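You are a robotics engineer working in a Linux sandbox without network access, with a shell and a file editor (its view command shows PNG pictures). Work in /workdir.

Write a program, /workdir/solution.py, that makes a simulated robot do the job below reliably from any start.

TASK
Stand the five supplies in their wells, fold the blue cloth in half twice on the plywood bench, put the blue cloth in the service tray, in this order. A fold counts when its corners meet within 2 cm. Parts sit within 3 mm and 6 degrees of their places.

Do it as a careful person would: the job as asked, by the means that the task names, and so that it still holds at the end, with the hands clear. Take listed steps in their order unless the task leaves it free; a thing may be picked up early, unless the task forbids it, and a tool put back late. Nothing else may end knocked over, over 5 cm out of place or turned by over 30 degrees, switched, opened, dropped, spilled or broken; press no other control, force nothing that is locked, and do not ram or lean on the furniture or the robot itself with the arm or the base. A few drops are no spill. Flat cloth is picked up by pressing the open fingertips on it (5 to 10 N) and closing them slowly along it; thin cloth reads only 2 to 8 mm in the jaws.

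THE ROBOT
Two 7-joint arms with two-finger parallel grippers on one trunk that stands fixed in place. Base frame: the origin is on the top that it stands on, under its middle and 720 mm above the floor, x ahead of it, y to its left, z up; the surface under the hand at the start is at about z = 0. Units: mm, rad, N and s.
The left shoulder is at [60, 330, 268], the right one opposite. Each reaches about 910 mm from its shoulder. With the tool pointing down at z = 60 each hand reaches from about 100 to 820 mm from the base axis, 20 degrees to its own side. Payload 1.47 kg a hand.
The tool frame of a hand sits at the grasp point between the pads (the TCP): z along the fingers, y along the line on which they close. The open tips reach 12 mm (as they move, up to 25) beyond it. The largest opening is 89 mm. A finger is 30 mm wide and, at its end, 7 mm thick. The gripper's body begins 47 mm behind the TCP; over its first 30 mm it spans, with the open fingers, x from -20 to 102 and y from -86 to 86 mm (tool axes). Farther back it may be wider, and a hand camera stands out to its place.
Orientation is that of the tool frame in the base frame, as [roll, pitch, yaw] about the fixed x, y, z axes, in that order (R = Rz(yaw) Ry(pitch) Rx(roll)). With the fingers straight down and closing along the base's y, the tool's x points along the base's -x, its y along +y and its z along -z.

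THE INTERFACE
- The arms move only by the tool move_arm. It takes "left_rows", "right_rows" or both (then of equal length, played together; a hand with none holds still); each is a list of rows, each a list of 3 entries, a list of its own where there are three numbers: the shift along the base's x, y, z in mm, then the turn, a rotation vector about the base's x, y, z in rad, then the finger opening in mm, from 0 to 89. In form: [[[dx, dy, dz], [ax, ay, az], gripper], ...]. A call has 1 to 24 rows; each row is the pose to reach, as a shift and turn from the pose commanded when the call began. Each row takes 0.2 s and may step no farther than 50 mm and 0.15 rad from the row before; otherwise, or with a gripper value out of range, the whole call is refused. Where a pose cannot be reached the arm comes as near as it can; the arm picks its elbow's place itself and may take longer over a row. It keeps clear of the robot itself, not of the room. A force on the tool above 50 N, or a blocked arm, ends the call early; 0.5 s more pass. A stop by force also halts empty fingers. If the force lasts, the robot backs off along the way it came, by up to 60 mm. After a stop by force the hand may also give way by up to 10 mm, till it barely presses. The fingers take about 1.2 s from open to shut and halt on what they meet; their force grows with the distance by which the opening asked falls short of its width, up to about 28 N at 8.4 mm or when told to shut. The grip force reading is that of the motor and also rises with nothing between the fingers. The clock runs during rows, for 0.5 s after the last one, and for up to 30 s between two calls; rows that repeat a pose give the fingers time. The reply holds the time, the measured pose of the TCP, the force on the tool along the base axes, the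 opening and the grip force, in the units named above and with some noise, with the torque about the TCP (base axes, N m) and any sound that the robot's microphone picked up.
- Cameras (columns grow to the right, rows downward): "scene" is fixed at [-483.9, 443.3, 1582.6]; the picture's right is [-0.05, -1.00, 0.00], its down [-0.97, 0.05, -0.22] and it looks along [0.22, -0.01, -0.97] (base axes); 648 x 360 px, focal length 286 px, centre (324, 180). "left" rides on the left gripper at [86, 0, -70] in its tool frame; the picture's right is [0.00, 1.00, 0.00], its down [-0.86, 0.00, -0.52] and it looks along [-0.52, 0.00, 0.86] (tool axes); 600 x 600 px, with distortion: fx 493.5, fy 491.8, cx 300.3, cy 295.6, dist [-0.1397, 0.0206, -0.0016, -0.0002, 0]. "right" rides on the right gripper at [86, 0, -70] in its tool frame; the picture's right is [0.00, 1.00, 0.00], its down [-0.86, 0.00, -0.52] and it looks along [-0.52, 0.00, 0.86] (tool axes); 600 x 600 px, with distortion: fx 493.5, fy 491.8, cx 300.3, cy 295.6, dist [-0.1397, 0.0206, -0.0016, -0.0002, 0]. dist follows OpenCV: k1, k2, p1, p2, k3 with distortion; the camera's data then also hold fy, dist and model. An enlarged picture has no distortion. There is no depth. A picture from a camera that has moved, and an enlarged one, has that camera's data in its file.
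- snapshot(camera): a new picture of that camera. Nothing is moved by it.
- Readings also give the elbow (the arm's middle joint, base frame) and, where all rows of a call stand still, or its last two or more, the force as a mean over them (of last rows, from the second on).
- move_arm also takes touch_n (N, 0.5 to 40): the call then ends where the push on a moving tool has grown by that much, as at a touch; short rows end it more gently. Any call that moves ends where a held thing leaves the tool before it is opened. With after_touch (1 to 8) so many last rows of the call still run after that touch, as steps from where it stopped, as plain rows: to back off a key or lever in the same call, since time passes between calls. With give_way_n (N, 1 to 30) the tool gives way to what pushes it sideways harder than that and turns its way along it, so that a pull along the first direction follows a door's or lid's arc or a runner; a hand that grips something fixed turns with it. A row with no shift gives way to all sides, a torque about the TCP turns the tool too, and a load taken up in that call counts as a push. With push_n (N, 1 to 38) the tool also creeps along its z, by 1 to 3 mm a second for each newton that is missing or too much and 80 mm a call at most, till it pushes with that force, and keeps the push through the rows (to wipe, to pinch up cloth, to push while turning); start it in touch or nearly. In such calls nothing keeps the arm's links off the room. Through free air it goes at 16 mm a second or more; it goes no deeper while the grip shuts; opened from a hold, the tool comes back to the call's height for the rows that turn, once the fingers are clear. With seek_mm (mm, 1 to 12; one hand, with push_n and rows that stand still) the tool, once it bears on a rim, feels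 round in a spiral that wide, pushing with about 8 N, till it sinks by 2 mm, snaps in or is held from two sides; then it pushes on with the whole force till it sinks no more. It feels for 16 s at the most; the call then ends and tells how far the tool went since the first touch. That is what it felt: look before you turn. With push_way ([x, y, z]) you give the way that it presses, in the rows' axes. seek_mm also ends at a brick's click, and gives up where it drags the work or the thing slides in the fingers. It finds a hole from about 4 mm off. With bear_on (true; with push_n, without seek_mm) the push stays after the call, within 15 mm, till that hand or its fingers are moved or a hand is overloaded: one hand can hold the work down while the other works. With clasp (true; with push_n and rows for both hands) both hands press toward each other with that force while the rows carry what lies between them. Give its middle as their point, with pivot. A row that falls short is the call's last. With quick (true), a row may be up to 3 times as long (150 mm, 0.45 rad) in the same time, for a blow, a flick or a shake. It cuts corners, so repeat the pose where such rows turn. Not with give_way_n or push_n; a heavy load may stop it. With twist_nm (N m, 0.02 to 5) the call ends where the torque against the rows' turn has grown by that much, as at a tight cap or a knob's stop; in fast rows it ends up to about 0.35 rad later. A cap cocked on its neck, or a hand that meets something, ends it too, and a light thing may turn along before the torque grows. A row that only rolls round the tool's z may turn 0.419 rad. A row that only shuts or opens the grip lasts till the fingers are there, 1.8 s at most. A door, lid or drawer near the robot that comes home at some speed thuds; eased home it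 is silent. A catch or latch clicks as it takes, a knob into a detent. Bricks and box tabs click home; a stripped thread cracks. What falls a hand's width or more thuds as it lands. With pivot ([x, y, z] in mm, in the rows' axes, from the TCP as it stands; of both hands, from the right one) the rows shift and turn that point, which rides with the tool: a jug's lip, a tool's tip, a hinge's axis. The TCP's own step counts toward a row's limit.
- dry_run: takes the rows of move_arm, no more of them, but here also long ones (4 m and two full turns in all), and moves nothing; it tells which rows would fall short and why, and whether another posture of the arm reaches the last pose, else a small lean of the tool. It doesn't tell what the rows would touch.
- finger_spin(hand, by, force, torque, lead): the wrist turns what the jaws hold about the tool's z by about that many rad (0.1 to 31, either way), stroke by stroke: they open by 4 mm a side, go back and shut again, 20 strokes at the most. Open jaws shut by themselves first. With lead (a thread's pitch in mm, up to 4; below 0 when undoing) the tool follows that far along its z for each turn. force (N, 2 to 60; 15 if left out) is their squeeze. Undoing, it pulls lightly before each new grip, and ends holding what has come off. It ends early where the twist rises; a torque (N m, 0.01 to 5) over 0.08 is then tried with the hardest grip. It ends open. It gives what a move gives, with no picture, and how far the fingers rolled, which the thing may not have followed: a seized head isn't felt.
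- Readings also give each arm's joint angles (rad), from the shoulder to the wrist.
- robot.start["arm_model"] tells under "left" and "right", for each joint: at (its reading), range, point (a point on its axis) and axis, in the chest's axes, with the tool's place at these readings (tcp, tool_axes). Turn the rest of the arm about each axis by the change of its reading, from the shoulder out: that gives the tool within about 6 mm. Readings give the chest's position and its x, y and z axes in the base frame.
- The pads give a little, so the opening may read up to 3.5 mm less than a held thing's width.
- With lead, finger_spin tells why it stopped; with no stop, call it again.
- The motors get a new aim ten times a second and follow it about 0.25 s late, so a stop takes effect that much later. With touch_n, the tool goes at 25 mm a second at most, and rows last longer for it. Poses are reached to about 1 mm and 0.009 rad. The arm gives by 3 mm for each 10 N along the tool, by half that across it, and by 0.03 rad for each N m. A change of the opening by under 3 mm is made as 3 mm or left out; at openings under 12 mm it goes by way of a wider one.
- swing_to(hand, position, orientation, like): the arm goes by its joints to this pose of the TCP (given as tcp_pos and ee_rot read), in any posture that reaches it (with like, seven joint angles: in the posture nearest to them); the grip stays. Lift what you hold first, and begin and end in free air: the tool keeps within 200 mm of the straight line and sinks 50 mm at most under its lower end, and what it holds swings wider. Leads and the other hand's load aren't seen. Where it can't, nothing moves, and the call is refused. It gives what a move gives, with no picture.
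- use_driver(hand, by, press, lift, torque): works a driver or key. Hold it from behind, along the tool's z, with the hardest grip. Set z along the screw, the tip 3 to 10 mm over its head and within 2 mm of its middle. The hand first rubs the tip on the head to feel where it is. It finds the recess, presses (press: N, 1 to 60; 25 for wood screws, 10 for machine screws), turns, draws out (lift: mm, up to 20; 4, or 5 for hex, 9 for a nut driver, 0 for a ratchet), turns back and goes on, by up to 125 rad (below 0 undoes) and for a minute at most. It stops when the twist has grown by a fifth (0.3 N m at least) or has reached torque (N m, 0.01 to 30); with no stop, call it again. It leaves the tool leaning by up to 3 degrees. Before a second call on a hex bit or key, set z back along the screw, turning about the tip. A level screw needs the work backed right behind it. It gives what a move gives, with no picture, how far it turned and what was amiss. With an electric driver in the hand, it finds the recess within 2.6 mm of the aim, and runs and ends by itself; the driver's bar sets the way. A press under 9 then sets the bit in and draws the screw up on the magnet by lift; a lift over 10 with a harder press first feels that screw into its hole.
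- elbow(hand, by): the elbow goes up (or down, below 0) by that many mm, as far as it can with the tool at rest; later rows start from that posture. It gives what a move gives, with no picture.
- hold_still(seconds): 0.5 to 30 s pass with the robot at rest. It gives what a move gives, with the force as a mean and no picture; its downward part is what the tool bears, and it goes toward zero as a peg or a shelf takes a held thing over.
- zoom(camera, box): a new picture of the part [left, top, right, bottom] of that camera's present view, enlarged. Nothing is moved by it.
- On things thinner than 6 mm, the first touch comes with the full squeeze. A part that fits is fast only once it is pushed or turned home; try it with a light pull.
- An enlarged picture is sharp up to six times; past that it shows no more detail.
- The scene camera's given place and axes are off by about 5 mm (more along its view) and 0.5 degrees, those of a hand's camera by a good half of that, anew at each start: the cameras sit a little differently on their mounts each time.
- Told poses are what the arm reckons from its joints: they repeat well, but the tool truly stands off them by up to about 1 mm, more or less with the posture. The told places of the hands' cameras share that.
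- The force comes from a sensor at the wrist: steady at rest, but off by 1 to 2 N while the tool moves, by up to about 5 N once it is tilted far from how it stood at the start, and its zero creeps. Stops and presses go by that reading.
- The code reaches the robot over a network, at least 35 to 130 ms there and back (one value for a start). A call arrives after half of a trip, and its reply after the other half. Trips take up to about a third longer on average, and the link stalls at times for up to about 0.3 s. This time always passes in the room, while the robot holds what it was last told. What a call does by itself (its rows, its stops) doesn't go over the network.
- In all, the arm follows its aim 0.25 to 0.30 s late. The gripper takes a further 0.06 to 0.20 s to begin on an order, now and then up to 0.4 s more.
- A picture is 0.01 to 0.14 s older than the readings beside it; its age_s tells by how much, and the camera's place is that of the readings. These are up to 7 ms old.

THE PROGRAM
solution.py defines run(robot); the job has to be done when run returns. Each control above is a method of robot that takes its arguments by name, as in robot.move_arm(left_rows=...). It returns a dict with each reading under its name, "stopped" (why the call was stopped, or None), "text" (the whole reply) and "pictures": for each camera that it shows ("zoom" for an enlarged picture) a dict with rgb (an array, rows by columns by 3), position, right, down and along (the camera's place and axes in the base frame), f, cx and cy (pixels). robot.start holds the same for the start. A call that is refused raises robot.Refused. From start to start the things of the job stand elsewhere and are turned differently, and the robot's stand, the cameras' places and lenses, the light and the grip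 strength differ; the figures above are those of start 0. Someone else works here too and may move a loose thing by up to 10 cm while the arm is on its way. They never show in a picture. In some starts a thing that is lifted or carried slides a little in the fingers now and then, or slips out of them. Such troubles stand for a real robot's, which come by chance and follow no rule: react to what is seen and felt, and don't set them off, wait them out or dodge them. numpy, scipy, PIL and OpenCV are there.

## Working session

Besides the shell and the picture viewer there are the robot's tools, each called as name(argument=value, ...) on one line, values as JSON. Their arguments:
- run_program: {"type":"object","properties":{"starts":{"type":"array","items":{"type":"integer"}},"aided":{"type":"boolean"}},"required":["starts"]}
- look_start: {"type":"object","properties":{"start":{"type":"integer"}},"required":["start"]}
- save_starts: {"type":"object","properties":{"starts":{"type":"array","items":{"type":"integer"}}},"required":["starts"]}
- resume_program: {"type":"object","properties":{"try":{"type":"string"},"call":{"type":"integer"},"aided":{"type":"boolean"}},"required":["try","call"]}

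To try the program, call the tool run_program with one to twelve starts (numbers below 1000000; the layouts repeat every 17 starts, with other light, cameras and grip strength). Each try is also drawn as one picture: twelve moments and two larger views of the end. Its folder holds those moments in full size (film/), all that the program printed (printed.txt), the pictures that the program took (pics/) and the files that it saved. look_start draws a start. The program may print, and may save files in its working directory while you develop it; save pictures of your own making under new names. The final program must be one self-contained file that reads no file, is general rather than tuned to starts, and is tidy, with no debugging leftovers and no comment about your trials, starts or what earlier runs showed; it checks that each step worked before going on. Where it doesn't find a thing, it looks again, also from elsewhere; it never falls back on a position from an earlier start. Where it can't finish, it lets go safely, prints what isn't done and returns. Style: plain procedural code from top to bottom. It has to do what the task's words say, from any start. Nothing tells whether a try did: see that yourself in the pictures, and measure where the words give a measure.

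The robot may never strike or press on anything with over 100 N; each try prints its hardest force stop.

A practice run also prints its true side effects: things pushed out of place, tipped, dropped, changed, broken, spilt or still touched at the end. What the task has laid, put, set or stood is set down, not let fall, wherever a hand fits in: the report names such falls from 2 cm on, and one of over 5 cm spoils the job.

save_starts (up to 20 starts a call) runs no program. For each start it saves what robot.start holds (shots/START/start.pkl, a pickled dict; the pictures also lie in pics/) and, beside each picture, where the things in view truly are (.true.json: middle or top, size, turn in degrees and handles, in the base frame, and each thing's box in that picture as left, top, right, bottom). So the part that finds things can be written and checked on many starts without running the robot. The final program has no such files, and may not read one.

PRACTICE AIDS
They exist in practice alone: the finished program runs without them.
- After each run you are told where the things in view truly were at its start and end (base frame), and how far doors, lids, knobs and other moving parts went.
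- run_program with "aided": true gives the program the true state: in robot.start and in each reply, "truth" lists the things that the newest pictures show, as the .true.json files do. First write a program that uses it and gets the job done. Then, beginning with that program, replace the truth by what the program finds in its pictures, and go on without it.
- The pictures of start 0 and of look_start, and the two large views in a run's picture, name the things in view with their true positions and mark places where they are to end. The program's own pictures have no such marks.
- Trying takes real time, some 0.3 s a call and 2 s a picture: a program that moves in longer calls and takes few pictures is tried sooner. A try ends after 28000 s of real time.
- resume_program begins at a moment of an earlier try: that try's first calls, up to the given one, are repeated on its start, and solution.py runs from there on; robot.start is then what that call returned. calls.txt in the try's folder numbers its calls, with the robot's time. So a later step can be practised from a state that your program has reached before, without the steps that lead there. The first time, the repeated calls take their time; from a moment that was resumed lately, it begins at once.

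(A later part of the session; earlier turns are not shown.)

```bash
cd /workdir; cat src/5_see_cloth.py src/6_cloth.py
```

```text
# ---------------------------------------------------------------- seeing the cloth

SIDE = 336


def blueness_of(colours):
    return (colours[..., 2] - colours[..., 0]) / (colours[..., 2] + colours[..., 0] + 12)


def cloth_outline(top, low):
    """The outline of the largest blue patch in a top view, or None."""
    top = cv2.GaussianBlur(top, (0, 0), 0.8)
    red, green, blue = cv2.split(top)
    blueness = blueness_of(top)
    core = ((blueness > 0.18) & (green > 1.1 * red) & (blue > 25)).astype(np.uint8)
    core = cv2.morphologyEx(core, cv2.MORPH_OPEN, disc(3))
    if core.sum() < 1500:
        return None
    bench = cv2.dilate(core, disc(31)) > cv2.dilate(core, disc(15))
    limit = np.median(blueness[bench])
    near = cv2.dilate(core, disc(13)) | cv2.morphologyEx(core, cv2.MORPH_CLOSE, disc(35))
    mask = near & (blueness > (limit + np.median(blueness[core > 0])) / 2 - 0.08)
    mask = cv2.morphologyEx(mask, cv2.MORPH_OPEN, disc(3))
    contours = cv2.findContours(mask, cv2.RETR_EXTERNAL, cv2.CHAIN_APPROX_NONE)[0]
    return max(contours, key=cv2.contourArea)[:, 0] + np.asarray(low, float)


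def area_of(outline):
    return cv2.contourArea(outline.astype(np.float32))


def tips_of(outline, radius=30):
    """The outline's tips, sharpest first, each as (place, inward direction, share of a disc that is cloth)."""
    pixels = np.round(outline - outline.min(0) + radius + 1).astype(np.int32)
    mask = np.zeros(pixels.max(0)[::-1] + radius + 2, np.float32)
    cv2.drawContours(mask, [pixels[:, None]], -1, 1, -1)
    y, x = np.mgrid[-radius:radius + 1, -radius:radius + 1].astype(np.float32)
    ring = (x * x + y * y <= radius * radius).astype(np.float32)
    share, dx, dy = [cv2.filter2D(mask, -1, k)[pixels[:, 1], pixels[:, 0]] for k in (ring / ring.sum(), ring * x, ring * y)]
    tips = []
    for i in np.argsort(share):
        if (share[i] < 0.45 or not tips) and all(size(outline[i] - tip[0]) > 30 for tip in tips):
            tips.append((outline[i], unit([dx[i], dy[i]]), share[i]))
    return tips


def fit_edge(outline, a, b):
    """The outline's straight edge near a to b, as (point, direction, share of its length that is on the line)."""
    point, along, length = (a + b) / 2, unit(b - a), size(b - a)
    for band in (14, 7, 4):
        s, off = (outline - point) @ along, (outline - point) @ across(along)
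        chosen = (abs(s) < length / 2 - 6) & (abs(off) < band)
        if chosen.sum() < 20:
            return point, along, 0
        slope, offset = np.polyfit(s[chosen], off[chosen], 1)
        point, along = point + across(along) * offset, unit(along + across(along) * slope)
    return point, along, len(np.unique(np.floor(s[chosen] / 4))) * 4 / (length - 8)


def crossing(first, second):
    return first[0] + first[1] * np.linalg.solve(np.array([first[1], -second[1]]).T, second[0] - first[0])[0]


def corner_near(outline, guess, ways, reach):
    """Where the edges meet that leave a guessed corner in two directions."""
    first, second = [fit_edge(outline, guess + along * 10, guess + along * length) for along, length in zip(ways, reach)]
    return crossing(first, second) if min(first[2], second[2]) > 0.45 and abs(first[1] @ second[1]) < 0.4 else guess


def corners_of(outline):
    """The corners of a roughly rectangular outline: front right, front left, back left, back right."""
    box = cv2.boxPoints(cv2.minAreaRect(outline.astype(np.float32))).astype(float)
    box = np.roll(box, -np.argmax([unit(box[k] - box[(k + 1) % 4]) @ U for k in range(4)]), 0)
    edges = [fit_edge(outline, box[k], box[(k + 1) % 4]) for k in range(4)]
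    if max(abs(edges[k - 1][1] @ edges[k][1]) for k in range(4)) > 0.5:
        return box
    return np.array([corner_near(outline, crossing(edges[k - 1], edges[k]), (edges[k][1], -edges[k - 1][1]), (120, 120)) for k in range(4)])


def sides_of(corners):
    """The lengths of the front, left, back and right sides."""
    return np.linalg.norm(np.roll(corners, -1, 0) - corners, axis=1)


def gap_at(outline, corner):
    """How much of a corner is missing, as where it is bent over."""
    return np.linalg.norm(outline - corner, axis=1).min()


def lies_spread(outline, slack):
    """Whether the cloth lies open, with an edge toward the front that is whole but for some slack."""
    b, a, back_left, back_right = corners_of(outline)
    along = unit(b - a)
    note('   note spread?', round(size(b - a)), round(along[1], 2), round(area_of(outline) / SIDE**2, 2), round(fit_edge(outline, a, b)[2], 2),  #DBG
         round(unit(a - back_left) @ along, 2), round(unit(b - back_right) @ along, 2), round(gap_at(outline, a)), round(gap_at(outline, b)))  #DBG
    return (abs(size(b - a) - SIDE) < slack and along[0] > 0.92 and area_of(outline) > 0.68 * SIDE**2 and fit_edge(outline, a, b)[2] > 0.5
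            and abs(unit(a - back_left) @ along) < 0.2 and abs(unit(b - back_right) @ along) < 0.2
            and max(gap_at(outline, a), gap_at(outline, b)) < 36 and a[0] < 640)


def see_cloth(hand, camera, target, tag='look'):
    """Looks from a place at the bench right of the tray, or into the tray; gives the cloth's outline or None."""
    travel(hand, camera_pose(hand, np.array(camera), [*target, 0], np.pi))
    picture = take_picture(hand)
    in_tray = target[0] < S['tray'][0] + TRAY_HALF[0]
    low = np.round([S['tray'][0] + (-170 if in_tray else 124), -400])
    S['view'] = top_view(picture, low, (low[0] + 640, 500), 3. + FLOOR_Z * in_tray), low
    outline = S['outline'] = cloth_outline(*S['view'])
    keep_cloth(tag, picture, *S['view'], outline, corners_of(outline) if outline is not None else [])  #DBG
    return outline


def look_at_cloth(centre, height=590, tag='look'):
    return see_cloth('right', (*centre, height), centre, tag)


def front_edge():
    """Where the plywood ends toward the front in the last view."""
    top, low = S['view']
    warmth = -np.median(blueness_of(top[:, 180:430]), 1)
    v = low[1] + np.arange(3, len(warmth) - 3)
    return v[np.argmax((warmth[:-6] - warmth[6:]) * (v > S['tray'][1] + TRAY_HALF[1]) * (np.median(top[6:, 180:430, 0], 1) > 3))]


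def corner_ahead(hand, ahead):
    """The corner of the lying cloth ahead of a hand that holds the other end, and how much of it is missing; or None."""
    side = U * (1 if hand == 'right' else -1)
    low = np.round(held_at(hand)[:2] + ahead * 155 - [130, 95])
    picture = take_picture(hand)
    top = top_view(picture, low, low + [260, 190], 1.)
    outline = cloth_outline(top, low)
    if outline is None:
        return None
    tip = outline[np.argmax(outline @ (side + ahead))]
    if top[tuple(np.clip(tip + ahead * 8 - low, 0, [259, 189]).astype(int)[::-1])].max() < 1:
        return None
    near = outline[np.linalg.norm(outline - tip, axis=1) < 55]
    corner = corner_near(outline, side * np.max(near @ side) + ahead * np.max(near @ ahead), (-side, -ahead), (100, 70))
    note('   note ahead', hand, tip, corner, round(gap_at(outline, corner), 1)); true_corners('ahead')  #DBG
    keep_marked('ahead_' + hand, picture, [[*tip, 1], [*corner, 1]])  #DBG
    return corner, gap_at(outline, corner)


# ---------------------------------------------------------------- spreading the cloth

# What the jaws read at the least with a firm hold on the cloth, and with a hold on two layers.
FIRM, TWO_LAYERS = 1.75, 3.4


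def pinch_pose(hand, at, ridge, width):
    """Open fingertips on the bench at a place, set to raise a ridge along a direction."""
    toward = unit(ridge) * np.sign(ridge @ (at - shoulder(hand)))
    p = leaning(hand, (*at, 0), [0, 0, tip_length(width)], heading(ridge), toward, 0, width)
    return shifted(p, toward * min(13, 60 * size(p[3:5])), -tip_height(p))


def press(paths, push):
    """Goes through poses while pressing down; a hair's shift from row to row keeps each of them at its time."""
    move({hand: [shifted(p, U * 0.03 * k) for k, p in enumerate(path)] for hand, path in paths.items()}, push_n=push, push_way=[0, 0, -1])


def press_down(poses, push):
    """Sets the fingertips down and waits till they press."""
    move({hand: [shifted(p, up=45), shifted(p, up=7)] for hand, p in poses.items()}, step=30)
    press({hand: [pose(hand)] * 9 for hand in poses}, push)


def closing(width):
    return [*np.arange(width, 12, -3.5), *[0] * 6]


def note_hold(hand):
    S['hold'][hand] = np.array([-np.clip(axes(pose(hand))[2, 0] * 40, -12, 12), 0, 22])


def holds_cloth(hand):
    return S['grip'][hand] == 0 and opening(hand) > 1.1


def held_at(hand):
    p = pose(hand)
    return p[:3] + axes(p) @ S['hold'][hand]


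def carrying(hand, at, z, yaw, least=0, toward=None):
    """The pose that has the pinched cloth at a place; the right wrist stays far enough out to keep its elbow off the wall."""
    inward = shoulder(hand) - at
    if hand == 'right' and size(inward) < 410:
        toward, least = inward, np.arcsin(min((410 - size(inward)) / 270, 0.7)) / DEG
    return leaning(hand, (*at, z), S['hold'][hand], yaw, toward, least)


def move_pairs(pairs, step=38):
    return move({hand: [pair[hand] for pair in pairs] for hand in HANDS}, step=step) and all(map(holds_cloth, HANDS))


def let_go(hand, outward=np.zeros(2)):
    """Lowers what the hand has pinched, and opens while drawing off, so that neither finger drags the cloth."""
    p = shifted(pose(hand), up=min(0, 4 - tip_height(pose(hand))))
    steps = [(0, 0, 0), (14, 6, 0), (22, 10, 0), (32, 15, 0), (32, 15, 3), (32, 17, 15), (32, 19, 40), (32, 19, 110)]
    rows = [shifted(p, outward * by, up, width) for width, by, up in steps]
    if not move({hand: [shifted(p, up=max(0, 2 - tip_height(p))) for p in rows]}):
        move({hand: [shifted(pose(hand), grip=32), rows[-1]]})


def pinch(hand, p, push):
    """Presses the open fingertips on the cloth, closes them along it and lifts it a little."""
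    travel(hand, shifted(p, up=110))
    press_down({hand: p}, push)
    press({hand: [shifted(pose(hand), grip=width) for width in closing(p[6])]}, push)
    note_hold(hand)
    move({hand: [shifted(pose(hand), up=14)] * 2})
    note('   note pinched', hand, p[6], opening(hand))  #DBG


def clears_tray(p):
    """Whether the hand, with its camera and wrist, keeps off the tray and the supplies in its wells."""
    upper = [*product([102], (-18, 18), (-61, -90)), *product((-45, 45), (-45, 0, 45), (-77, -130, -190))]
    return clearance(p, {name: standing(name, well_of(name)) for name in SUPPLIES}, upper) > 5


def pinch_at(hand, at, along, width, push):
    """Pinches up a ridge at a place, as nearly along a direction as reach and room allow; False if the hold isn't firm.

    The way round that the hand stands matters too: the other one twists the corner when the cloth is lifted."""
    turns = [0, 11, -11, 22, -22, 33, -33, 45, -45, 60, -60, 75, -75]
    turns = np.add(turns, 180) if hand == 'left' else turns[:7] + [180, 158, 202] + turns[7:]
    poses = [p for p in (pinch_pose(hand, at, way(heading(along) + turn * DEG), width) for turn in turns) if clears_tray(p)]
    note('   note clear poses', len(poses))  #DBG
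    if not poses:
        return False
    pinch(hand, min(poses, key=lambda p: max(size(p[3:5]), 37 * DEG)), push)
    if opening(hand) < FIRM:
        let_go(hand)
    return holds_cloth(hand)


def take_tip(hand, tip, depth=30):
    place, inward, _ = tip
    return any(pinch_at(hand, place + inward * (depth + more), inward, 36, push) for more, push in ((0, 8), (8, 12), (14, 10)))


def take_top_layer(tip):
    """Takes only the uppermost layer near a square tip, by narrow pinches of the right hand beside its edges."""
    place, inward, _ = tip
    for side, distance, width in ((-1, 62, 20), (1, 62, 20), (0, 30, 20), (-1, 100, 24), (1, 100, 18)):
        if holds_cloth('right'):
            let_go('right')
        along = way(heading(inward) - side * 45 * DEG)
        if pinch_at('right', place + along * distance + across(along) * side * 21, along, width, 12) and opening('right') < TWO_LAYERS:
            break
    return holds_cloth('right')


def raise_elbow():
    """Brings the right elbow back up where it has sunk toward the left arm."""
    p, elbow = pose('right'), S['frame'].T @ S['reply']['right_elbow']
    wrist = p[:2] - 247 * axes(p)[:2, 2]
    note('   note elbow', elbow, round((elbow[:2] - shoulder('right')) @ across(unit(wrist - shoulder('right')))))  #DBG
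    if (elbow[:2] - shoulder('right')) @ across(unit(wrist - shoulder('right'))) > 70:
        call('elbow', hand='right', by=200)
        log(S['reply'], ['right'], 'elbow'); note('   note elbow now', S['frame'].T @ S['reply']['right_elbow'])  #DBG


def put_aside():
    """Lays down in the middle of the free bench what the hands still hold, and opens them."""
    holder = max(HANDS, key=holds_cloth)
    for hand in HANDS:
        if S['grip'][hand] == 0 and not (hand == holder and holds_cloth(hand)):
            p = shifted(pose(hand), grip=36)
            move({hand: [p, raised(p, 200)]})
            park(hand)
    if holds_cloth(holder):
        spot = np.array([S['tray'][0], S['edge']]) + ((210, -130) if holder == 'left' else (300, -180))
        yaw = pose(holder)[5]
        move({holder: [carrying(holder, held_at(holder)[:2], 380, yaw), carrying(holder, spot + U * 50, 380, np.pi), carrying(holder, spot, 20, np.pi)]})
        let_go(holder)


def park(hand):
    travel(hand, make_pose(hand, (150, 390, 330) if hand == 'left' else (720, -200, 330), np.pi, (12 * DEG, 0), 36))


def drag_out():
    """Hangs the held cloth over the front edge and drags it onto the bench; gives its trailing corner, or None."""
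    start, along = np.array([max(S['tray'][0] + 128, 455), S['edge'] + 45]), way(-70 * DEG)
    here, yaw = held_at('right')[:2], pose('right')[5]
    move({'right': [carrying('right', here, 200, yaw), carrying('right', (here + start) / 2, 430, yaw)]})
    if opening('right') < FIRM:
        return None
    move({'right': [carrying('right', start, z, np.pi) for z in (480, 250, 70)] + [carrying('right', start + along * 380, 60, np.pi)]})
    target = start + along * 110
    for drawn in range(428, 580, 48):
        move({'right': [carrying('right', start + along * drawn, 45, np.pi)]})
        outline = see_cloth('left', (*(target - U * 50), 300), target, 'trail')
        if outline is not None and outline[:, 1].max() < S['edge'] - 8:
            raise_elbow()
            return min(tips_of(outline), key=lambda tip: tip[0] @ along + 100 * tip[2], default=None)
    return None


def lay_out_wide(first):
    """Lifts the cloth with both hands and drags it down flat; the right hand lets go.

    Held across, it is laid forward as a triangle; held by one edge, it is drawn back over the bench's front edge.
    False if a hand loses it or can't go on."""
    tray_u, edge, start = S['tray'][0], S['edge'], held_at('left')[:2]
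    line, yaws = held_at('right')[:2] - start, np.array([pose(hand)[5] for hand in HANDS])
    span = size(line) + (np.clip(400 - size(line), 0, 15) if first else -2)
    middle = np.array([tray_u + 165, edge - 130])

    def pair(left, z, angle, yaws=(np.pi, np.pi)):
        return {'left': carrying('left', left, z, yaws[0], 14), 'right': carrying('right', left + way(angle) * span, z, yaws[1])}
    if not move_pairs([pair(start + (middle - start) * s, z, heading(line) * (1 - s) - 25 * DEG * s, yaws + (np.pi - yaws) * s)
                       for s, z in ((0, 100), (0.33, 230), (0.66, 330), (1, 380))], 45):
        return False
    note('   note span', round(size(line)), round(span), opening('left'), opening('right'))  #DBG
    raise_elbow()
    if first or span > 335:
        end, ahead, ends = np.array([max(tray_u + 190, 510), edge - 25]), way(68 * DEG), (158 * DEG, 158 * DEG)
        laid = move_pairs([pair(end - ahead * s, z, -22 * DEG, ends) for s, z in ((350, 310), (345, 275), (220, 205), (60, 45), (0, 8))])
    else:
        ahead, ends = -V, (215 * DEG, 145 * DEG)
        laid = (move_pairs([pair(np.array([tray_u + min(190, 485 - span), edge + 40]), z, 0) for z in (380, 200, 55)], 45)
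                and move_pairs([pair(S['work'] + [205, -back], z, 0, ends) for back, z in ((140, 50), (320, 45), (305, 8))]))
    if laid:
        let_go('right', ahead)
    return laid


def next_tip(outline):
    """The tip that is most likely the next corner, anticlockwise, after the one in the left hand."""
    hold = held_at('left')[:2]
    tips = [tip for tip in tips_of(outline) if size(tip[0] - hold) > 200 and 330 < size(tip[0] - shoulder('right')) < 850]
    ring = [tip for tip in tips if 262 < size(tip[0] - hold) < 340]
    next_ones = [tip for tip in ring if across(tip[0] - hold) @ (outline.mean(0) - hold) > 0]
    return min(next_ones or ring or tips, key=lambda tip: tip[2], default=None)


def view_of_bench(tag='bench'):
    """The cloth's outline from high over the free bench; where it isn't seen, from other places too."""
    for offset in ((365, 55), (300, -130), (500, 100)):
        outline = look_at_cloth(S['tray'] + offset, 590, tag)
        if outline is not None:
            return outline
    return None


def handy_tips(outline):
    return sorted(tips_of(outline), key=lambda tip: not 400 < size(tip[0] - shoulder('right')) < 760)


def tumble(outline):
    """Lifts the cloth by one layer at a square tip and lays it in a loose heap, so that no layers lie together any more."""
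    if take_top_layer(min(handy_tips(outline)[:4], key=lambda tip: abs(tip[2] - 0.25) - tip[0] @ (U + V) / 4000)):
        put_aside()


def shake_out(outline):
    """Finds a corner of the cloth by dragging it, then the next one by laying it out, and spreads it by these two."""
    corner = drag_out() if any(take_tip('right', tip) for tip in handy_tips(outline)[:2]) else None
    if corner is not None and take_tip('left', corner):
        for lay in range(3):
            if not lay_out_wide(lay == 0):
                break
            outline = view_of_bench('wide')
            tip = None if outline is None or lay == 2 or lies_spread(outline, 70) else next_tip(outline)
            if tip is None or not take_tip('right', tip, 38) or opening('right') > TWO_LAYERS and not take_top_layer(tip):
                return let_go('left')
    put_aside()


def smooth_corner(corner, inward, layers):
    """Strokes a corner outward and presses it flat; where the hand can stand upright, a pinch across it takes out its curl too."""
    yaw = heading(across(inward) * -np.sign(across(inward)[0]))
    width, inside = (26, 32) if in_reach('right', make_pose('right', (*(corner + inward * 25), 28), yaw)) else (0, 16)

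    def at(further, z):
        p = leaning('right', (*(corner + inward * (inside + further)), 0), [0, 0, tip_length(width)], yaw, grip=width)
        return shifted(p, up=z - tip_height(p))
    travel('right', at(55, 70))
    move({'right': [at(55, 6.3 * layers - 1), at(2, 3.3 * layers + 2), at(0, layers + 3)]}, step=10)
    press({'right': [pose('right')] * 7}, 6)
    if width:
        press({'right': [shifted(pose('right'), grip=w) for w in closing(width)]}, 6)
        move({'right': [shifted(pose('right'), up=2, grip=w) for w in (0, 0, 12, 18, 18, 18)]})
    move({'right': [shifted(pose('right'), up=z) for z in (10, 60)]})
```

```bash
cd /workdir; cat src/7_fold.py src/9_main.py; cat build.sh
```

```text
# ---------------------------------------------------------------- folding the cloth

# How far from an edge the inner fingers press to scoop it up, and by how many degrees the hands are rolled; for three tries.
SCOOPS = ((28, 1.2), (34, 1.5), (40, 1.0))
# The way of the held edge onto the far one: distance before it, height, degrees that the fingers point forward.
LANDING = ((90, 93, 22), (55, 58, 20), (20, 28, 15), (-10, 12, 5), (-10, 7, 0))
# The way of the closed corner into the tray, which leaves the square in line with it: place from its middle, height, degrees of heading.
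WAY_IN = ((100, 66, 65, 93), (40, 72, 62, 90), (-45, 72, 50, 93), (-72, 50, 40, 102), (-68, -35, 20, 127), (-65, -62, 11, 135))


def holding(hand, at, z, angle, lean, roll):
    """The pose that has a held edge at a place, leaning along it and rolled about it; it leans further outward if its reach needs that."""
    outward = unit(at - shoulder(hand)) @ np.array([way(angle), across(way(angle))]).T
    for extra in np.arange(70) * DEG:
        turns = [-lean - outward[0] * extra, roll + outward[1] * extra, angle]
        R = Rot.from_euler('yxz', turns).as_matrix() @ axes([0, 0, 0, 0, 0, np.pi])
        p = pose_with(hand, [*at, z] - R @ S['hold'][hand], R)
        p[2] += max(0, 2 - tip_height(p))
        if in_reach(hand, p):
            break
    return p


def about_finger(p, side, width, roll=0.):
    """The pose with another opening, and rolled toward the other finger, that keeps the fingertip on one side where it is."""
    sign = np.sign(axes(p)[:2, 1] @ side)
    tip = p[:3] + axes(p) @ [0, sign * max(p[6], 5) / 2, tip_length(p[6])]
    R = Rot.from_rotvec(axes(p)[:, 0] * -sign * roll).as_matrix() @ axes(p)
    lean, yaw = lean_and_yaw(R)
    at = tip - R @ [0, sign * max(width, 5) / 2, tip_length(width)]
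    return np.array([*at, *lean, p[5] + (yaw - p[5] + np.pi) % (2 * np.pi) - np.pi, width])


def scoop_pose(hand, at, along, least, width):
    """Open fingers across an edge, leaning along it, with their lowest corners on the bench at a place."""
    for lean in np.arange(least, 46, 2) * DEG:
        p = make_pose(hand, (*at, 0), heading(-along), along * lean, width)
        p[:3] -= axes(p) @ [-np.clip(60 * lean, -13, 13), 0, tip_length(width)]
        p[2] -= tip_height(p)
        if in_reach(hand, p):
            break
    return p


def lies_bare(hand, at, inward):
    """Whether the hand's camera sees no cloth on the bench just inside a place on the former edge."""
    s, d = np.meshgrid(np.arange(-8, 9), np.arange(9, 21))
    points = at + s[..., None] * across(inward) + d[..., None] * inward
    picture = take_picture(hand)
    share = np.mean(blueness_of(colours_at(picture, np.dstack([points, np.ones(s.shape)]))) > 0.1)
    note('   note bare', hand, round(share, 2), opening(hand)); true_corners('bare')  #DBG
    keep_marked('bare_' + hand, picture, np.dstack([points, np.ones(s.shape)])[[0, 0, -1, -1], [0, -1, -1, 0]])  #DBG
    return share < 0.4


def open_out(hands, inward, width=38):
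    """Lets go of a held edge: the outer fingers move off it, then the hands rise."""
    move({hand: [about_finger(pose(hand), inward, min(w, width)) for w in (12, 20, 28, 38, 38)] for hand in hands})
    move({hand: [shifted(pose(hand), up=z) for z in (10, 45)] + [backed_off(shifted(pose(hand), up=45), 50)] for hand in hands})


def scoop(poses, inward, roll):
    """Presses the inner fingers on the cloth and sweeps its edge up to them with the outer ones, which a roll brings down to the bench."""
    for hand in reversed(poses):
        travel(hand, backed_off(shifted(poses[hand], up=60), 60))
    press_down({hand: about_finger(p, inward, p[6], roll * DEG) for hand, p in poses.items()}, 7)
    press({hand: [about_finger(pose(hand), inward, width) for width in closing(p[6])] for hand, p in poses.items()}, 7)
    for hand in poses:
        note_hold(hand)


def take_edge(a, b, grips, depth, roll):
    """Scoops up all layers of the edge from corner a to corner b; a grip is a distance from its middle and a least lean along it."""
    along, middle = unit(b - a), (a + b) / 2
    inward, width = -across(along), depth + 5
    places = {hand: middle + along * offset for hand, (offset, _) in grips.items()}
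    poses = {hand: scoop_pose(hand, places[hand] + inward * (depth - width / 2), along, least, width) for hand, (_, least) in grips.items()}
    scoop(poses, inward, roll)
    S['edge grips'] = {hand: ((held_at(hand)[:2] - middle) @ along + np.sign(grips[hand][0]), p[3:5] @ along) for hand, p in poses.items()}
    S['held depth'] = np.mean([(held_at(hand)[:2] - middle) @ inward for hand in poses])
    move({hand: [shifted(pose(hand), inward * by, up) for by, up in ((0, 14), (12, 34))] for hand in poses})
    if all([lies_bare(hand, places[hand], inward) and holds_cloth(hand) for hand in poses]):
        return True
    carry_edge([(middle + inward * (S['held depth'] - 2), 6, 0)], heading(along))
    open_out(HANDS, inward)
    return False


def carry_edge(stops, angle=0., step=40):
    """Takes the held edge through stops (place of the hold's middle, height, degrees that the fingers point outward); False if a hand has lost it."""
    along = way(angle)
    move({hand: [holding(hand, middle + along * offset, z, angle, lean, roll * DEG) for middle, z, roll in stops]
          for hand, (offset, lean) in S['edge grips'].items()}, step=step)
    return all(map(holds_cloth, S['edge grips']))


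def land_edge(a, b):
    """Lays the held edge forward on the one from corner a to corner b, and lets go."""
    ahead = across(unit(b - a))
    goal = (a + b) / 2 - ahead * S['held depth']
    carry_edge([(goal - ahead * back, z, roll) for back, z, roll in LANDING], heading(b - a), 14)
    take_picture('scene'); true_corners('placed')  #DBG
    open_out(HANDS, -ahead)


def fold_forward(middle, allowed):
    """Hangs the held cloth over the bench's front edge, drags it back onto the bench and lays the held edge on the far one.

    Where more than is allowed is missing of a far corner, the cloth is laid down unfolded."""
    origin = np.array([S['work'][0] + 155 + SIDE / 2, S['edge']])
    seen = [None]
    if (carry_edge([(middle - V * 96, 220, 0), (origin - V * 100, 340, 0)])
            and carry_edge([(origin + V * v, z, 0) for v, z in ((32, 340), (32, 55), (-200, 55), (-297, 135))])
            and carry_edge([(origin - V * 228, 135, 22)], step=30)):
        seen = [corner_ahead(hand, V) for hand in HANDS]
    if None not in seen:
        (a, gap_a), (b, gap_b) = seen
        if max(gap_a, gap_b, 2 * abs(size(b - a) - 333)) < allowed:
            land_edge(a + [1.5, -3], b + [1.5, -7])
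            return True
    carry_edge([(origin + [u, v], z, 0) for u, v, z in ((10, -297, 135), (25, -292, 60), (25, -280, 7))], step=25)
    open_out(HANDS, V)
    return False


def rectangle_at(centre, sides, tag):
    """Looks down at the folded cloth; gives its corners if it has about a width and a depth, else None."""
    outline = look_at_cloth(centre, 250 + max(sides) / 2, tag)
    if outline is None:
        return None
    corners = corners_of(outline)
    note('   note sides', tag, sides_of(corners).round(), [round(gap_at(outline, c)) for c in corners], round(area_of(outline)))  #DBG
    return corners if np.all(abs(sides_of(corners) - [*sides, *sides]) < 30) else None


def finish_fold(centre, sides, free, slack, tag):
    """Smooths the free corners of a fold; gives all its corners, or None where the outline shows that the layers don't meet."""
    corners = rectangle_at(centre, sides, 'raw' + tag)
    if corners is None:
        return None
    for k in free:
        smooth_corner(corners[k], unit(unit(corners[k - 1] - corners[k]) + unit(corners[k - 3] - corners[k])), 4 // len(free))
    corners = rectangle_at(centre, sides, tag)
    if corners is None:
        return None
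    misfit = max(*(sides_of(corners) - [*sides, *sides]), *[gap_at(S['outline'], corners[k]) for k in free])
    note('   note misfit', tag, round(misfit, 1))  #DBG
    return corners if misfit < slack or not before(CONTENT_AFTER) else None


def fold_first(folded):
    """Spreads the cloth, which may lie folded, and folds it in half; gives the corners of the strip, or None."""
    smoothed, scoops, turns = False, 0, 0
    while before(GIVE_UP_AFTER):
        park('left')
        outline = view_of_bench()
        if outline is None:
            return None
        if 'edge' not in S:
            S['edge'] = front_edge()
            S['work'] = np.array([max(S['tray'][0], 345), min(S['edge'], 368)])
        if not lies_spread(outline, 14) or scoops > 3:
            (tumble if folded else shake_out)(outline)
            smoothed, scoops, folded = False, 0, not folded
            continue
        corners = corners_of(outline)
        b, a = corners[:2]
        bent = [corner for corner in (a, b) if gap_at(outline, corner) > 12]
        if bent and not smoothed:
            for corner in bent:
                smooth_corner(corner, unit(unit(a + b - 2 * corner) - across(unit(b - a))), 1)
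            smoothed = True
            continue
        apart = size(b - a) / 2 - 38
        if not take_edge(a, b, {'left': (-apart, 8), 'right': (apart, 0)}, *SCOOPS[scoops % 3]):
            scoops += 1
        elif fold_forward((a + b) / 2, 14 + 4 * turns):
            park('left')
            return rectangle_at(np.array([S['work'][0] + 323, S['edge'] - 150]), (SIDE, SIDE / 2), 'folded')
        else:
            smoothed, turns = False, turns + 1
    return None


def carry_corner(stops):
    """Takes the right hand's pinch through stops (place, height, degrees of its heading); False if it is lost."""
    move({'right': [holding('right', at, z, angle * DEG, 0, 0) for at, z, angle in stops]}, step=16)
    take_picture('scene'); true_corners('way')  #DBG
    return holds_cloth('right')


def slide(middle, yaw, shift, turn):
    """Presses on the folded cloth with open fingers, and slides and turns it on the bench."""
    travel('right', make_pose('right', (*middle, 104), yaw, (0, 0), 89))
    press_down({'right': make_pose('right', (*middle, 17), yaw)}, 4)
    p, rows = pose('right'), int(np.clip(max(size(shift) / 8, abs(turn) / 0.06), 12, 24))
    press({'right': [p + np.array([shift[0] * s**(1 + abs(turn)**2 / 2.5), shift[1] * s, 0, 0, 0, turn * s, 0]) for s in np.arange(1, rows + 1) / rows]}, 4)
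    move({'right': [shifted(pose('right'), up=60)]})


def pinch_ridge(poses):
    press_down(poses, 6)
    keep('down', picture=take_picture('right'))  #DBG
    press({hand: [shifted(pose(hand), grip=width) for width in closing(p[6])] for hand, p in poses.items()}, 6)
    note('   note pinched napkin', opening('left'), opening('right'))  #DBG


def fold_second(corners, slack):
    """Turns the strip end-on, lifts it by its middle line so that its halves hang together, and drags it over the front edge onto the bench.

    The right hand's fingertips stand on the very edge of the lower layer, or they would take the upper one alone."""
    along, goal = unit(corners[0] - corners[1]), np.array([S['tray'][0] + 250, S['edge'] - 200])
    slide(corners.mean(0), heading(along) - 90 * DEG, goal - corners.mean(0), -90 * DEG - heading(along))
    corners = finish_fold(goal + V * 20, (SIDE / 2 - 3, SIDE + 4), (3, 0), slack, 'strip')
    if corners is None:
        return None
    along = unit(corners[0] + corners[3] - corners[1] - corners[2])
    middle = corners.mean(0) + across(along) * 3
    rim = (S['outline'][abs((S['outline'] - middle) @ across(along)) < 22] - middle) @ along
    poses = {'left': scoop_pose('left', middle + along * (np.median(rim[rim < 0]) + 10), along, 24, 36),
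             'right': scoop_pose('right', middle + along * np.median(rim[rim > 0]), along, -11, 36)}
    for hand in reversed(poses):
        travel(hand, backed_off(shifted(poses[hand], up=60), 60))
    pinch_ridge(poses)
    for further, lean, width in ((0, -14, 50), (-3, -20, 56)):
        if opening('right') < 3.1:
            press({'right': [shifted(pose('right'), grip=w) for w in np.arange(12, 46, 3.5)]}, 6)
            pinch_ridge({'right': scoop_pose('right', middle + along * (np.median(rim[rim > 0]) + further), along, lean, width)})
    for hand in HANDS:
        note_hold(hand)
    S['edge grips'] = {hand: ((held_at(hand)[:2] - middle) @ along + side, poses[hand][3:5] @ along) for hand, side in zip(HANDS, (-1, 1))}
    hang = np.array([middle[0], S['edge'] + 35])
    if carry_edge([(middle, z, 0) for z in (16, 40, 200)], heading(along), 25) and carry_edge([(hang, 200, 0), (hang, 50, 0)], 0, 35):
        take_picture('scene'); true_corners('way')  #DBG
        carry_edge([(hang - V * back, z, 0) for back, z in ((120, 45), (225, 30), (235, 7))], 0, 20)
    open_out(HANDS, V)
    park('left')
    return finish_fold(hang - V * 155, (SIDE / 2, SIDE / 2), (0,), slack, 'square')


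def draw_in(corners):
    """Turns the square so that its closed corner points at the tray, and draws it in by that corner; False if that fails."""
    line, start = way(5 * DEG), compartment() + [290, 68]
    corners = np.roll(corners, 2, 0)
    for depth, roll in ((34, 6), (40, 7), (30, 8)):
        turn = heading(line) - heading(corners[2] - corners[0])
        slide(corners.mean(0), 225 * DEG - turn / 2, start - corners.mean(0), turn)
        corners = rectangle_at(start - [10, 20], (SIDE / 2, SIDE / 2), 'ready')
        if corners is None:
            return False
        corners = np.roll(corners, -np.argmin(corners @ line), 0)
        inward = unit(corners[2] - corners[0])
        scoop({'right': scoop_pose('right', corners[0] + inward * (depth / 2 - 2), across(inward), 0, depth + 4)}, inward, roll)
        at = held_at('right')[:2]
        note('   note corner', opening('right'))  #DBG
        if carry_corner([(at, 25, 95), (at - line * 10, 55, 95)]):
            carry_corner([(compartment() + [u, v], z, angle) for u, v, z, angle in WAY_IN])
            open_out(['right'], unit(U + V), 20)
            return True
        open_out(['right'], line)
    return False


def stow(corners, slack):
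    """Puts the folded square in the tray; False if it isn't there folded. One that has come apart is taken out while there is time."""
    if not draw_in(corners):
        return False
    for offset in ((50, 60), (0, 110)):
        outline = see_cloth('right', (*(compartment() + offset), 340), compartment(), 'tray')
        if outline is not None:
            corners = corners_of(outline)
            note('   note in tray', (corners - compartment()).round().tolist(), sides_of(corners).round(), [round(gap_at(outline, c)) for c in corners])  #DBG
            if abs(sides_of(corners) - SIDE / 2).max() < slack + 8 and abs(outline - compartment()).max() < COMPARTMENT_HALF + 28:
                return True
    if outline is not None and before(CONTENT_AFTER) and any(pinch_at('right', outline.mean(0) + [0, v], U, 40, 10) for v in (0, 20)):
        move({'right': [shifted(pose('right'), up=330)]})
        put_aside()
    return False


# ---------------------------------------------------------------- the job

def fold_and_stow():
    """Folds the cloth twice and puts it in the tray, beginning anew where a fold isn't good; False if that never works."""
    for attempt in range(8):
        slack = 12 + 1.5 * attempt
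        corners = fold_first(attempt > 0)
        if corners is not None:
            corners = fold_second(corners, slack)
        if corners is not None and stow(corners, slack):
            return True
    return False


def run(robot):
    S.clear()
    S.update({'robot': robot, 'reply': robot.start, 'frame': np.eye(3), 'hold': {}, 'camera error': {}, 'grip': dict.fromkeys(HANDS, 89.)})
    overview = find_tray()
    if overview is None:
        print('Nothing is done: the service tray was not found.')
        return
    travel('left', make_pose('left', (100, 330, 330), np.pi))
    calibrate('right', [(200, 260, 450, 250), (120, 100, 280, 350), (200, 200, 280, 180), (50, 110, 280, 110)])
    travel('right', make_pose('right', (720, -230, 330), np.pi))
    calibrate('left', [(0, 60, 250, 100), (0, 106, 240, 270), (0, 180, 200, 270)], [overview])
    missing = stand_supplies()
    note('== supplies', missing, round(S['reply']['time']), list(S['tries'].values()))  #DBG
    stowed = fold_and_stow()
    park('right')
    seen = check_wells(SUPPLIES)
    take_picture('scene'); true_corners('end')  #DBG
    park('left')
    undone = [f'the {name} is not seen in its well' for name in SUPPLIES if name not in seen]
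    if not stowed:
        undone.append('the cloth does not lie folded in the tray')
    print('Not done: ' + '; '.join(undone) + '.' if undone else 'The job is done.')
#!/bin/bash
cd /workdir; cat src/0_debug.py src/[1-8]_*.py ${@:-src/9_main.py} > solution.py; python3 -c "import solution"; rm -f log.txt
```

```bash
cd /workdir; ls runs | grep 115; f=$(ls -d runs/115_*101); ls $f | head -30; grep -v '^ *[0-9]*\.[0-9] ' $f/log.txt | grep -v '   dry' | head -120
```

```text
115_start100
115_start101
115_start102
115_start103
115_start104
115_start105
115_start106
115_start107
115_start108
115_start109
115_start110
115_start111
K01_cal.pkl
K02_cal.pkl
K03_cal.pkl
K04_cal.pkl
K05_cal.pkl
K06_cal.pkl
K07_cal.pkl
K08_survey.pkl
K09_survey.pkl
K100_survey.pkl
K101_survey.pkl
K102_survey.pkl
K103_survey.pkl
K104_survey.pkl
K105_survey.pkl
K106_bench.pkl
K106_bench.png
K107_trail.pkl
K107_trail.png
K108_trail.pkl
K108_trail.png
K109_wide.pkl
K109_wide.png
K10_survey.pkl
K110_wide.pkl
K110_wide.png
K111_bench.pkl
K111_bench.png
K112_bench.pkl
K112_bench.png
   row score 1.2817131
   row score 1.190083
   row score 1.2278919
   row score 1.0526179
   row score 1.327463
   camera 19 [0.9, 1.2, -4.1] [-0.15, 0.06, -0.03] [321.31, -2.43, -0.02] 0.16
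   row score 1.2930303
   row score 1.294457
   row score 1.2395754
   row score 1.1385952
   camera 17 [-0.3, -0.4, 2.3] [0.13, 0.21, 0.01] [323.0, -2.92, -0.07] 0.16
   found contact spray can [ 19.2 130.8  62.    0.    0. ] 0.67 (array([ 17.3, 131.5,  62. ]), 0)
   found flux bottle [-86.3 147.2  16.   -1.6  -0. ] 0.71 (array([-87.3, 147.3,  16. ]), 90)
   found solder tube [ 26.5 201.5  47.    0.    0. ] 0.71 (array([ 24.6, 202.2,  47. ]), 0)
   found glue tube [170. 238.  42.   0.   0.] 0.71 (array([168.9, 238.6,  42. ]), 0)
   found paste jar [89.4 84.4 36.   0.   0. ] 0.66 (array([87.9, 84.6, 36. ]), 0)
==  contact spray can [ 19.2 130.8  62.    0.    0. ] 48
   close contact spray can [ 18.  130.4  62.    0.    0. ] 0.62 (array([ 17.3, 131.5,  62. ]), 0)
    >> stopped in row 16 (left hand): the force on the tool changed by as much as was asked; the commanded pose now lies on the row's line, as far along as the tool got
   gap 0.5
   row score 1.2175379
   wells [1, 2, 3, 4] [323.1  -3.   -0.1] [('cont', 1.7, np.float64(0.55))]
==  solder tube [ 26.5 201.5  47.    0.    0. ] 85
   close solder tube [ 25.7 201.5  47.    0.    0. ] 0.69 (array([ 24.6, 202.2,  47. ]), 0)
    >> stopped in row 15 (left hand): the force on the tool changed by as much as was asked; the commanded pose now lies on the row's line, as far along as the tool got
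   gap 2.4
   row score 1.0757078
   wells [1, 3, 4] [322.9  -2.9  -0.1] [('cont', 1.7, np.float64(0.55)), ('sold', 0.9, np.float64(0.7))]
==  glue tube [170. 238.  42.   0.   0.] 116
   close glue tube [170.  238.8  42.    0.    0. ] 0.65 (array([168.9, 238.6,  42. ]), 0)
    >> stopped in row 16 (left hand): the force on the tool changed by as much as was asked; the commanded pose now lies on the row's line, as far along as the tool got
   gap 3.0
   row score 0.9782082
   wells [1, 4] [323.   -3.2  -0.1] [('cont', 1.4, np.float64(0.55)), ('sold', 0.9, np.float64(0.69)), ('glue', 0.9, np.float64(0.66))]
==  paste jar [89.4 84.4 36.   0.   0. ] 145
   close paste jar [89.4 84.8 36.   0.   0. ] 0.47 (array([87.9, 84.6, 36. ]), 0)
    >> stopped in row 11 (left hand): the held thing left the tool; the commanded pose is now the measured one
   found flux bottle [-86.3 147.2  16.   -1.6   0. ] 0.71 (array([-87.3, 147.3,  16. ]), 90)
   found paste jar [234.9   5.1  32.1  -1.6  -1.9] 0.66 (array([ 147.3, -179.3,   22. ]), 90)
==  paste jar [234.9   5.1  32.1  -1.6  -1.9] 174
   note refused swing_to it found no way there; nothing moved
   note refused swing_to it found no way there; nothing moved
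   note refused swing_to it found no way there; nothing moved
   note refused swing_to it found no way there; nothing moved
   note refused swing_to it found no way there; nothing moved
   note refused swing_to it found no way there; nothing moved
   note refused swing_to it found no way there; nothing moved
   found flux bottle [-85.6 147.3  16.   -1.6   0. ] 0.71 (array([-87.3, 147.3,  16. ]), 90)
   found paste jar [234.9   2.7  30.7  -2.   -1.6] 0.67 (array([ 147.3, -179.3,   22. ]), 90)
==  paste jar [234.9   2.7  30.7  -2.   -1.6] 190
   note refused swing_to it found no way there; nothing moved
   note refused swing_to it found no way there; nothing moved
   note refused swing_to it found no way there; nothing moved
   note refused swing_to it found no way there; nothing moved
   note refused swing_to it found no way there; nothing moved
   found flux bottle [-85.6 147.2  16.   -1.6   0. ] 0.71 (array([-87.3, 147.3,  16. ]), 90)
   found paste jar [232.3   0.6  27.8  -1.2  -2.4] 0.67 (array([ 147.3, -179.3,   22. ]), 90)
==  flux bottle [-85.6 147.2  16.   -1.6   0. ] 203
   note refused swing_to it found no way there; nothing moved
   note refused swing_to it found no way there; nothing moved
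   close flux bottle [-85.6 147.6  16.   -1.6   0. ] 0.65 (array([-87.3, 147.3,  16. ]), 90)
    >> stopped in row 9 (left hand): the force on the tool changed by as much as was asked; the commanded pose now lies on the row's line, as far along as the tool got
==  flux bottle [321.3 122.8  20.    0.    1.6] 230
   close flux bottle [324.6 123.2  20.    0.    1.6] 0.65 (array([324.2, 123.6,  20. ]), 90)
    >> stopped in row 9 (left hand): the force on the tool changed by as much as was asked; the commanded pose now lies on the row's line, as far along as the tool got
==  flux bottle [321.3 207.8  39.    0.    0. ] 248
   close flux bottle [322.5 207.8  39.    0.    0. ] 0.66 (array([320.9, 207.8,  39. ]), 0)
    >> stopped in row 10 (left hand): the held thing left the tool; the commanded pose is now the measured one
   found flux bottle [365.  60.  39.   0.   0.] 0.68 (array([363.6,  59.9,  39. ]), 0)
   found paste jar [230.5   5.8  29.1   0.2  -2.3] 0.66 (array([ 147.3, -179.3,   22. ]), 90)
==  flux bottle [365.  60.  39.   0.   0.] 276
   close flux bottle [365.   60.4  39.    0.    0. ] 0.6 (array([363.6,  59.9,  39. ]), 0)
    >> stopped in row 15 (left hand): the force on the tool changed by as much as was asked; the commanded pose now lies on the row's line, as far along as the tool got
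   gap 4.4
   row score 0.8451067
   wells [4] [323.   -3.2  -0.1] [('cont', 0.4, np.float64(0.55)), ('sold', 0.8, np.float64(0.67)), ('glue', 1.1, np.float64(0.66)), ('flux', 0.0, np.float64(0.66))]
==  paste jar [230.5   5.8  29.1   0.2  -2.3] 305
   close paste jar [234.9   4.9  29.1   0.3   2.3] 0.42 (array([ 147.3, -179.3,   22. ]), 90)
   found paste jar [233.4  10.4  28.5  -0.   -2.3] 0.62 (array([ 147.3, -179.3,   22. ]), 90)
==  paste jar [233.4  10.4  28.5  -0.   -2.3] 324
   found paste jar [234.8   6.7  29.3  -1.1  -2.1] 0.64 (array([ 147.3, -179.3,   22. ]), 90)
==  paste jar [234.8   6.7  29.3  -1.1  -2.1] 361
    >> left hand out of reach, approached as far as the arm can: row 2 (row 2: the arm would meet the other arm; short by 31.0 mm and 0.0 rad)
   found paste jar [235.4   5.6  32.2  -1.6  -1.9] 0.67 (array([ 147.3, -179.3,   22. ]), 90)
==  paste jar [235.4   5.6  32.2  -1.6  -1.9] 401
   note refused swing_to it found no way there; nothing moved
   note refused swing_to it found no way there; nothing moved
   note refused swing_to it found no way there; nothing moved
   note refused swing_to it found no way there; nothing moved
   note refused swing_to it found no way there; nothing moved
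   found paste jar [233.5  10.9  28.3  -0.1  -2.2] 0.62 (array([ 147.3, -179.3,   22. ]), 90)
==  paste jar [233.5  10.9  28.3  -0.1  -2.2] 415
   found paste jar [ 158.5 -157.3   41.3   -0.8   -1.9] 0.64 (array([ 147.3, -179.3,   22. ]), 90)
==  paste jar [ 158.5 -157.3   41.3   -0.8   -1.9] 454
   found paste jar [234.2  11.7  28.3  -0.2  -2.2] 0.62 (array([ 147.3, -179.3,   22. ]), 90)
==  paste jar [234.2  11.7  28.3  -0.2  -2.2] 484
   found paste jar [233.6   7.2  30.    0.2   0.8] 0.64 (array([ 147.3, -179.3,   22. ]), 90)
==  paste jar [233.6   7.2  30.    0.2   0.8] 525
    >> left hand out of reach, approached as far as the arm can: row 2 (row 2: the arm would meet the other arm; short by 33.0 mm and 0.0 rad)
   found paste jar [235.5   7.4  30.7  -1.1  -2.1] 0.64 (array([ 147.3, -179.3,   22. ]), 90)
==  paste jar [235.5   7.4  30.7  -1.1  -2.1] 565
    >> left hand out of reach, approached as far as the arm can: row 2 (row 2: the arm would meet the other arm; short by 32.0 mm and 0.0 rad)
   found paste jar [235.7   5.9  32.2  -1.6  -1.9] 0.67 (array([ 147.3, -179.3,   22. ]), 90)
==  paste jar [235.7   5.9  32.2  -1.6  -1.9] 606
   note refused swing_to it found no way there; nothing moved
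   note refused swing_to it found no way there; nothing moved
   note refused swing_to it found no way there; nothing moved
   note refused swing_to it found no way there; nothing moved
   note refused swing_to it found no way there; nothing moved
   found paste jar [230.5   6.2  28.6   0.4  -2.3] 0.65 (array([ 147.3, -179.3,   22. ]), 90)
==  paste jar [230.5   6.2  28.6   0.4  -2.3] 620
   note refused swing_to it found no way there; nothing moved
   close paste jar [233.4   2.1  28.6  -0.6   2.3] 0.43 (array([ 147.3, -179.3,   22. ]), 90)
   found paste jar [232.4   0.6  28.   -1.5  -2.2] 0.66 (array([ 147.3, -179.3,   22. ]), 90)
==  paste jar [232.4   0.6  28.   -1.5  -2.2] 638
   note refused swing_to it found no way there; nothing moved
   note refused swing_to it found no way there; nothing moved
   note refused swing_to it found no way there; nothing moved
   note refused swing_to it found no way there; nothing moved
   note refused swing_to it found no way there; nothing moved
```

```bash
cd /workdir; for f in runs/115_*; do echo $f; grep -h -i 'slip\|left the tool\|thud\|lost\|no longer' $f/log.txt | sort | uniq -c | head -8; done; cat runs/115_start101/calls.txt | head -5
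```

```text
runs/115_start100
runs/115_start101
      1     >> stopped in row 10 (left hand): the held thing left the tool; the commanded pose is now the measured one
      1     >> stopped in row 11 (left hand): the held thing left the tool; the commanded pose is now the measured one
runs/115_start102
runs/115_start103
      2     >> stopped in row 2 (right hand): the held thing left the tool; the commanded pose is now the measured one
runs/115_start104
      1     >> stopped in row 2 (right hand): the held thing left the tool; the commanded pose is now the measured one
      2     >> stopped in row 5 (left hand): the held thing left the tool; the commanded pose is now the measured one
runs/115_start105
runs/115_start106
      1     >> stopped in row 2 (right hand): the held thing left the tool; the commanded pose is now the measured one
      1     >> stopped in row 22 (left hand): the held thing left the tool; the commanded pose is now the measured one
      1     >> stopped in row 7 (right hand): the held thing left the tool; the commanded pose is now the measured one
      1     >> stopped in row 8 (left hand): the held thing left the tool; the commanded pose is now the measured one
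runs/115_start107
runs/115_start108
      1     >> stopped in row 2 (right hand): the held thing left the tool; the commanded pose is now the measured one
runs/115_start109
      1     >> stopped in row 15 (left hand): the held thing left the tool; the commanded pose is now the measured one
      1     >> stopped in row 3 (left hand): the held thing left the tool; the commanded pose is now the measured one
runs/115_start110
      3     >> stopped in row 2 (right hand): the held thing left the tool; the commanded pose is now the measured one
runs/115_start111
      1     >> heard: thud
      1     >> stopped (left hand): the held thing left the tool; the commanded pose is now the measured one
      1     >> stopped in row 16 (left hand): the held thing left the tool; the commanded pose is now the measured one
      1     >> stopped in row 3 (left hand): the held thing left the tool; the commanded pose is now the measured one
1 4.6 s swing_to
2 4.7 s snapshot
3 6.7 s swing_to
4 10.7 s swing_to
5 10.8 s snapshot
```

```bash
cd /workdir; grep -H '== supplies' runs/*/log.txt | sed 's/runs\///; s/\/log.txt//' | tail -80; for f in runs/115_*; do grep -B1 'held thing left' $f/log.txt | grep -v '>>' | grep ' l \[' | sed "s|^|$f |" | cut -c1-120; done
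```

```text
115_start100:== supplies [] 282 [0, 0, 0, 1, 1]
115_start101:== supplies ['paste jar'] 760 [0, 2, 0, 0, 19]
115_start102:== supplies [] 201 [0, 0, 0, 0, 0]
115_start103:== supplies [] 291 [0, 0, 0, 1, 1]
115_start104:== supplies [] 453 [0, 1, 3, 4, 0]
115_start105:== supplies [] 268 [0, 2, 0, 0, 0]
115_start106:== supplies [] 322 [0, 0, 2, 1, 0]
115_start107:== supplies [] 276 [1, 0, 0, 0, 0]
115_start108:== supplies [] 279 [0, 0, 3, 0, 0]
115_start109:== supplies [] 336 [0, 0, 0, 2, 1]
115_start110:== supplies [] 321 [1, 0, 1, 0, 1]
115_start111:== supplies [] 364 [0, 0, 3, 0, 2]
runs/115_start101  160.3  l [221.4  65.1  97.8] l[-7.1 -3.1] y204 F[-0.1 -0.1 -0.1] w32.1 T[ 28. -14.   0.] q[-0.7, -0.7
runs/115_start101  261.5  l [367.2  60.8 109. ] l[-0.2 -0.1] y180 F[-0.1  0.2 -0.2] w20.4 T[-35.  -7. -10.] q[1.1, 0.6, 
runs/115_start104  219.4  l [317.7 143.7  82.6] l[  0.2 -35.6] y90 F[-0.3 -0.4  0.2] w12.4 T[ 57. -42.  10.] q[0.3, 0.5,
runs/115_start104  252.0  l [319.9 143.2  82. ] l[  0.2 -37.3] y91 F[-0.4 -0.1  0.1] w12.0 T[ 21. -35.  20.] q[0.3, 0.5,
runs/115_start106  126.8  l [296.3 143.3 114. ] l[-0.2  0.2] y180 F[0.1 0.3 0.1] w12.1 T[-43.  28.   0.] q[-1.0, -0.6, 2
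runs/115_start109  164.1  l [133.2 198.7  98.7] l[-7.8  1.7] y168 F[ 0.1  0.1 -0.3] w32.0 T[-21.  49. -10.] q[2.4, -0.7,
runs/115_start109  287.8  l [283.1  63.3  98.8] l[-6.8 -4.2] y212 F[-0.1 -0.  -0.4] w7.1 T[  0.   0. -20.] q[1.1, 0.4, 0
runs/115_start111  131.0  l [372.8  63.3 135.2] l[ 0.2 -0.1] y180 F[ 0.6 -0.1  0. ] w11.5 T[ 21.  78. -10.] q[1.6, 0.6, 
runs/115_start111  218.5  l [167.5 213.7  99.5] l[-5.2  6.1] y132 F[-0.2  0.2  0. ] w31.9 T[-28. -28. -10.] q[-0.4, -0.4
```

```bash
cd /workdir; ls runs | sed 's/_.*//' | sort | uniq -c | awk '$1>=4' | tr '\n' ';'; echo; for f in runs/0[0-9][0-9]_* runs/1[01][0-9]_*; do if grep -q 'found paste\|found contact' $f/log.txt 2>/dev/null; then echo "$f $(cat $f/printed.txt 2>/dev/null| tail -1 | cut -c1-100) slips=$(grep -c 'held thing left' $f/log.txt)"; fi; done | tail -90
```

```text
      4 005;      6 007;      8 008;     12 027;      9 028;      4 029;      6 030;      8 032;     10 036;      8 037;     10 038;     12 071;     12 090;     12 091;     12 094;     12 107;     12 108;     12 115;
runs/030_start0   ret = ret.dtype.type(ret / rcount) slips=0
runs/030_start1 left ['contact spray can'] 544 slips=1
runs/030_start2 left ['glue tube'] 590 slips=2
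runs/030_start4 left [] 282 slips=2
runs/030_start5 left [] 241 slips=0
runs/030_start8 left ['contact spray can', 'solder tube', 'paste jar'] 443 slips=2
runs/032_start1 left [] 417 dict_values([1, 0, 1, 1, 3]) slips=3
runs/032_start11 left ['contact spray can'] 550 dict_values([12, 7, 1, 0, 0]) slips=0
runs/032_start12 left [] 238 dict_values([1, 0, 0, 0, 0]) slips=0
runs/032_start14 left [] 393 dict_values([0, 3, 0, 1, 1]) slips=2
runs/032_start16 left [] 265 dict_values([0, 1, 1, 0, 0]) slips=1
runs/032_start2 left [] 458 dict_values([2, 1, 3, 1, 0]) slips=3
runs/032_start7 left [] 266 dict_values([0, 0, 1, 1, 0]) slips=1
runs/032_start8 left [] 376 dict_values([3, 0, 1, 0, 1]) slips=2
runs/033_start11 TypeError: 'NoneType' object is not subscriptable slips=0
runs/033_start12  slips=0
runs/033_start7  slips=0
runs/034_start11  slips=0
runs/034_start12  slips=0
runs/034_start7  slips=0
runs/035_start12  slips=0
runs/035_start7 TypeError: 'NoneType' object is not subscriptable slips=0
runs/115_start100 The job is done. slips=0
runs/115_start101 Not done: the paste jar is not seen in its well. slips=2
runs/115_start102 The job is done. slips=0
runs/115_start103 The job is done. slips=2
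runs/115_start104 The job is done. slips=3
runs/115_start105 The job is done. slips=0
runs/115_start106 The job is done. slips=4
runs/115_start107 The job is done. slips=0
runs/115_start108 The job is done. slips=1
runs/115_start109 The job is done. slips=2
runs/115_start110 Not done: the cloth does not lie folded in the tray. slips=3
runs/115_start111 The job is done. slips=3
```

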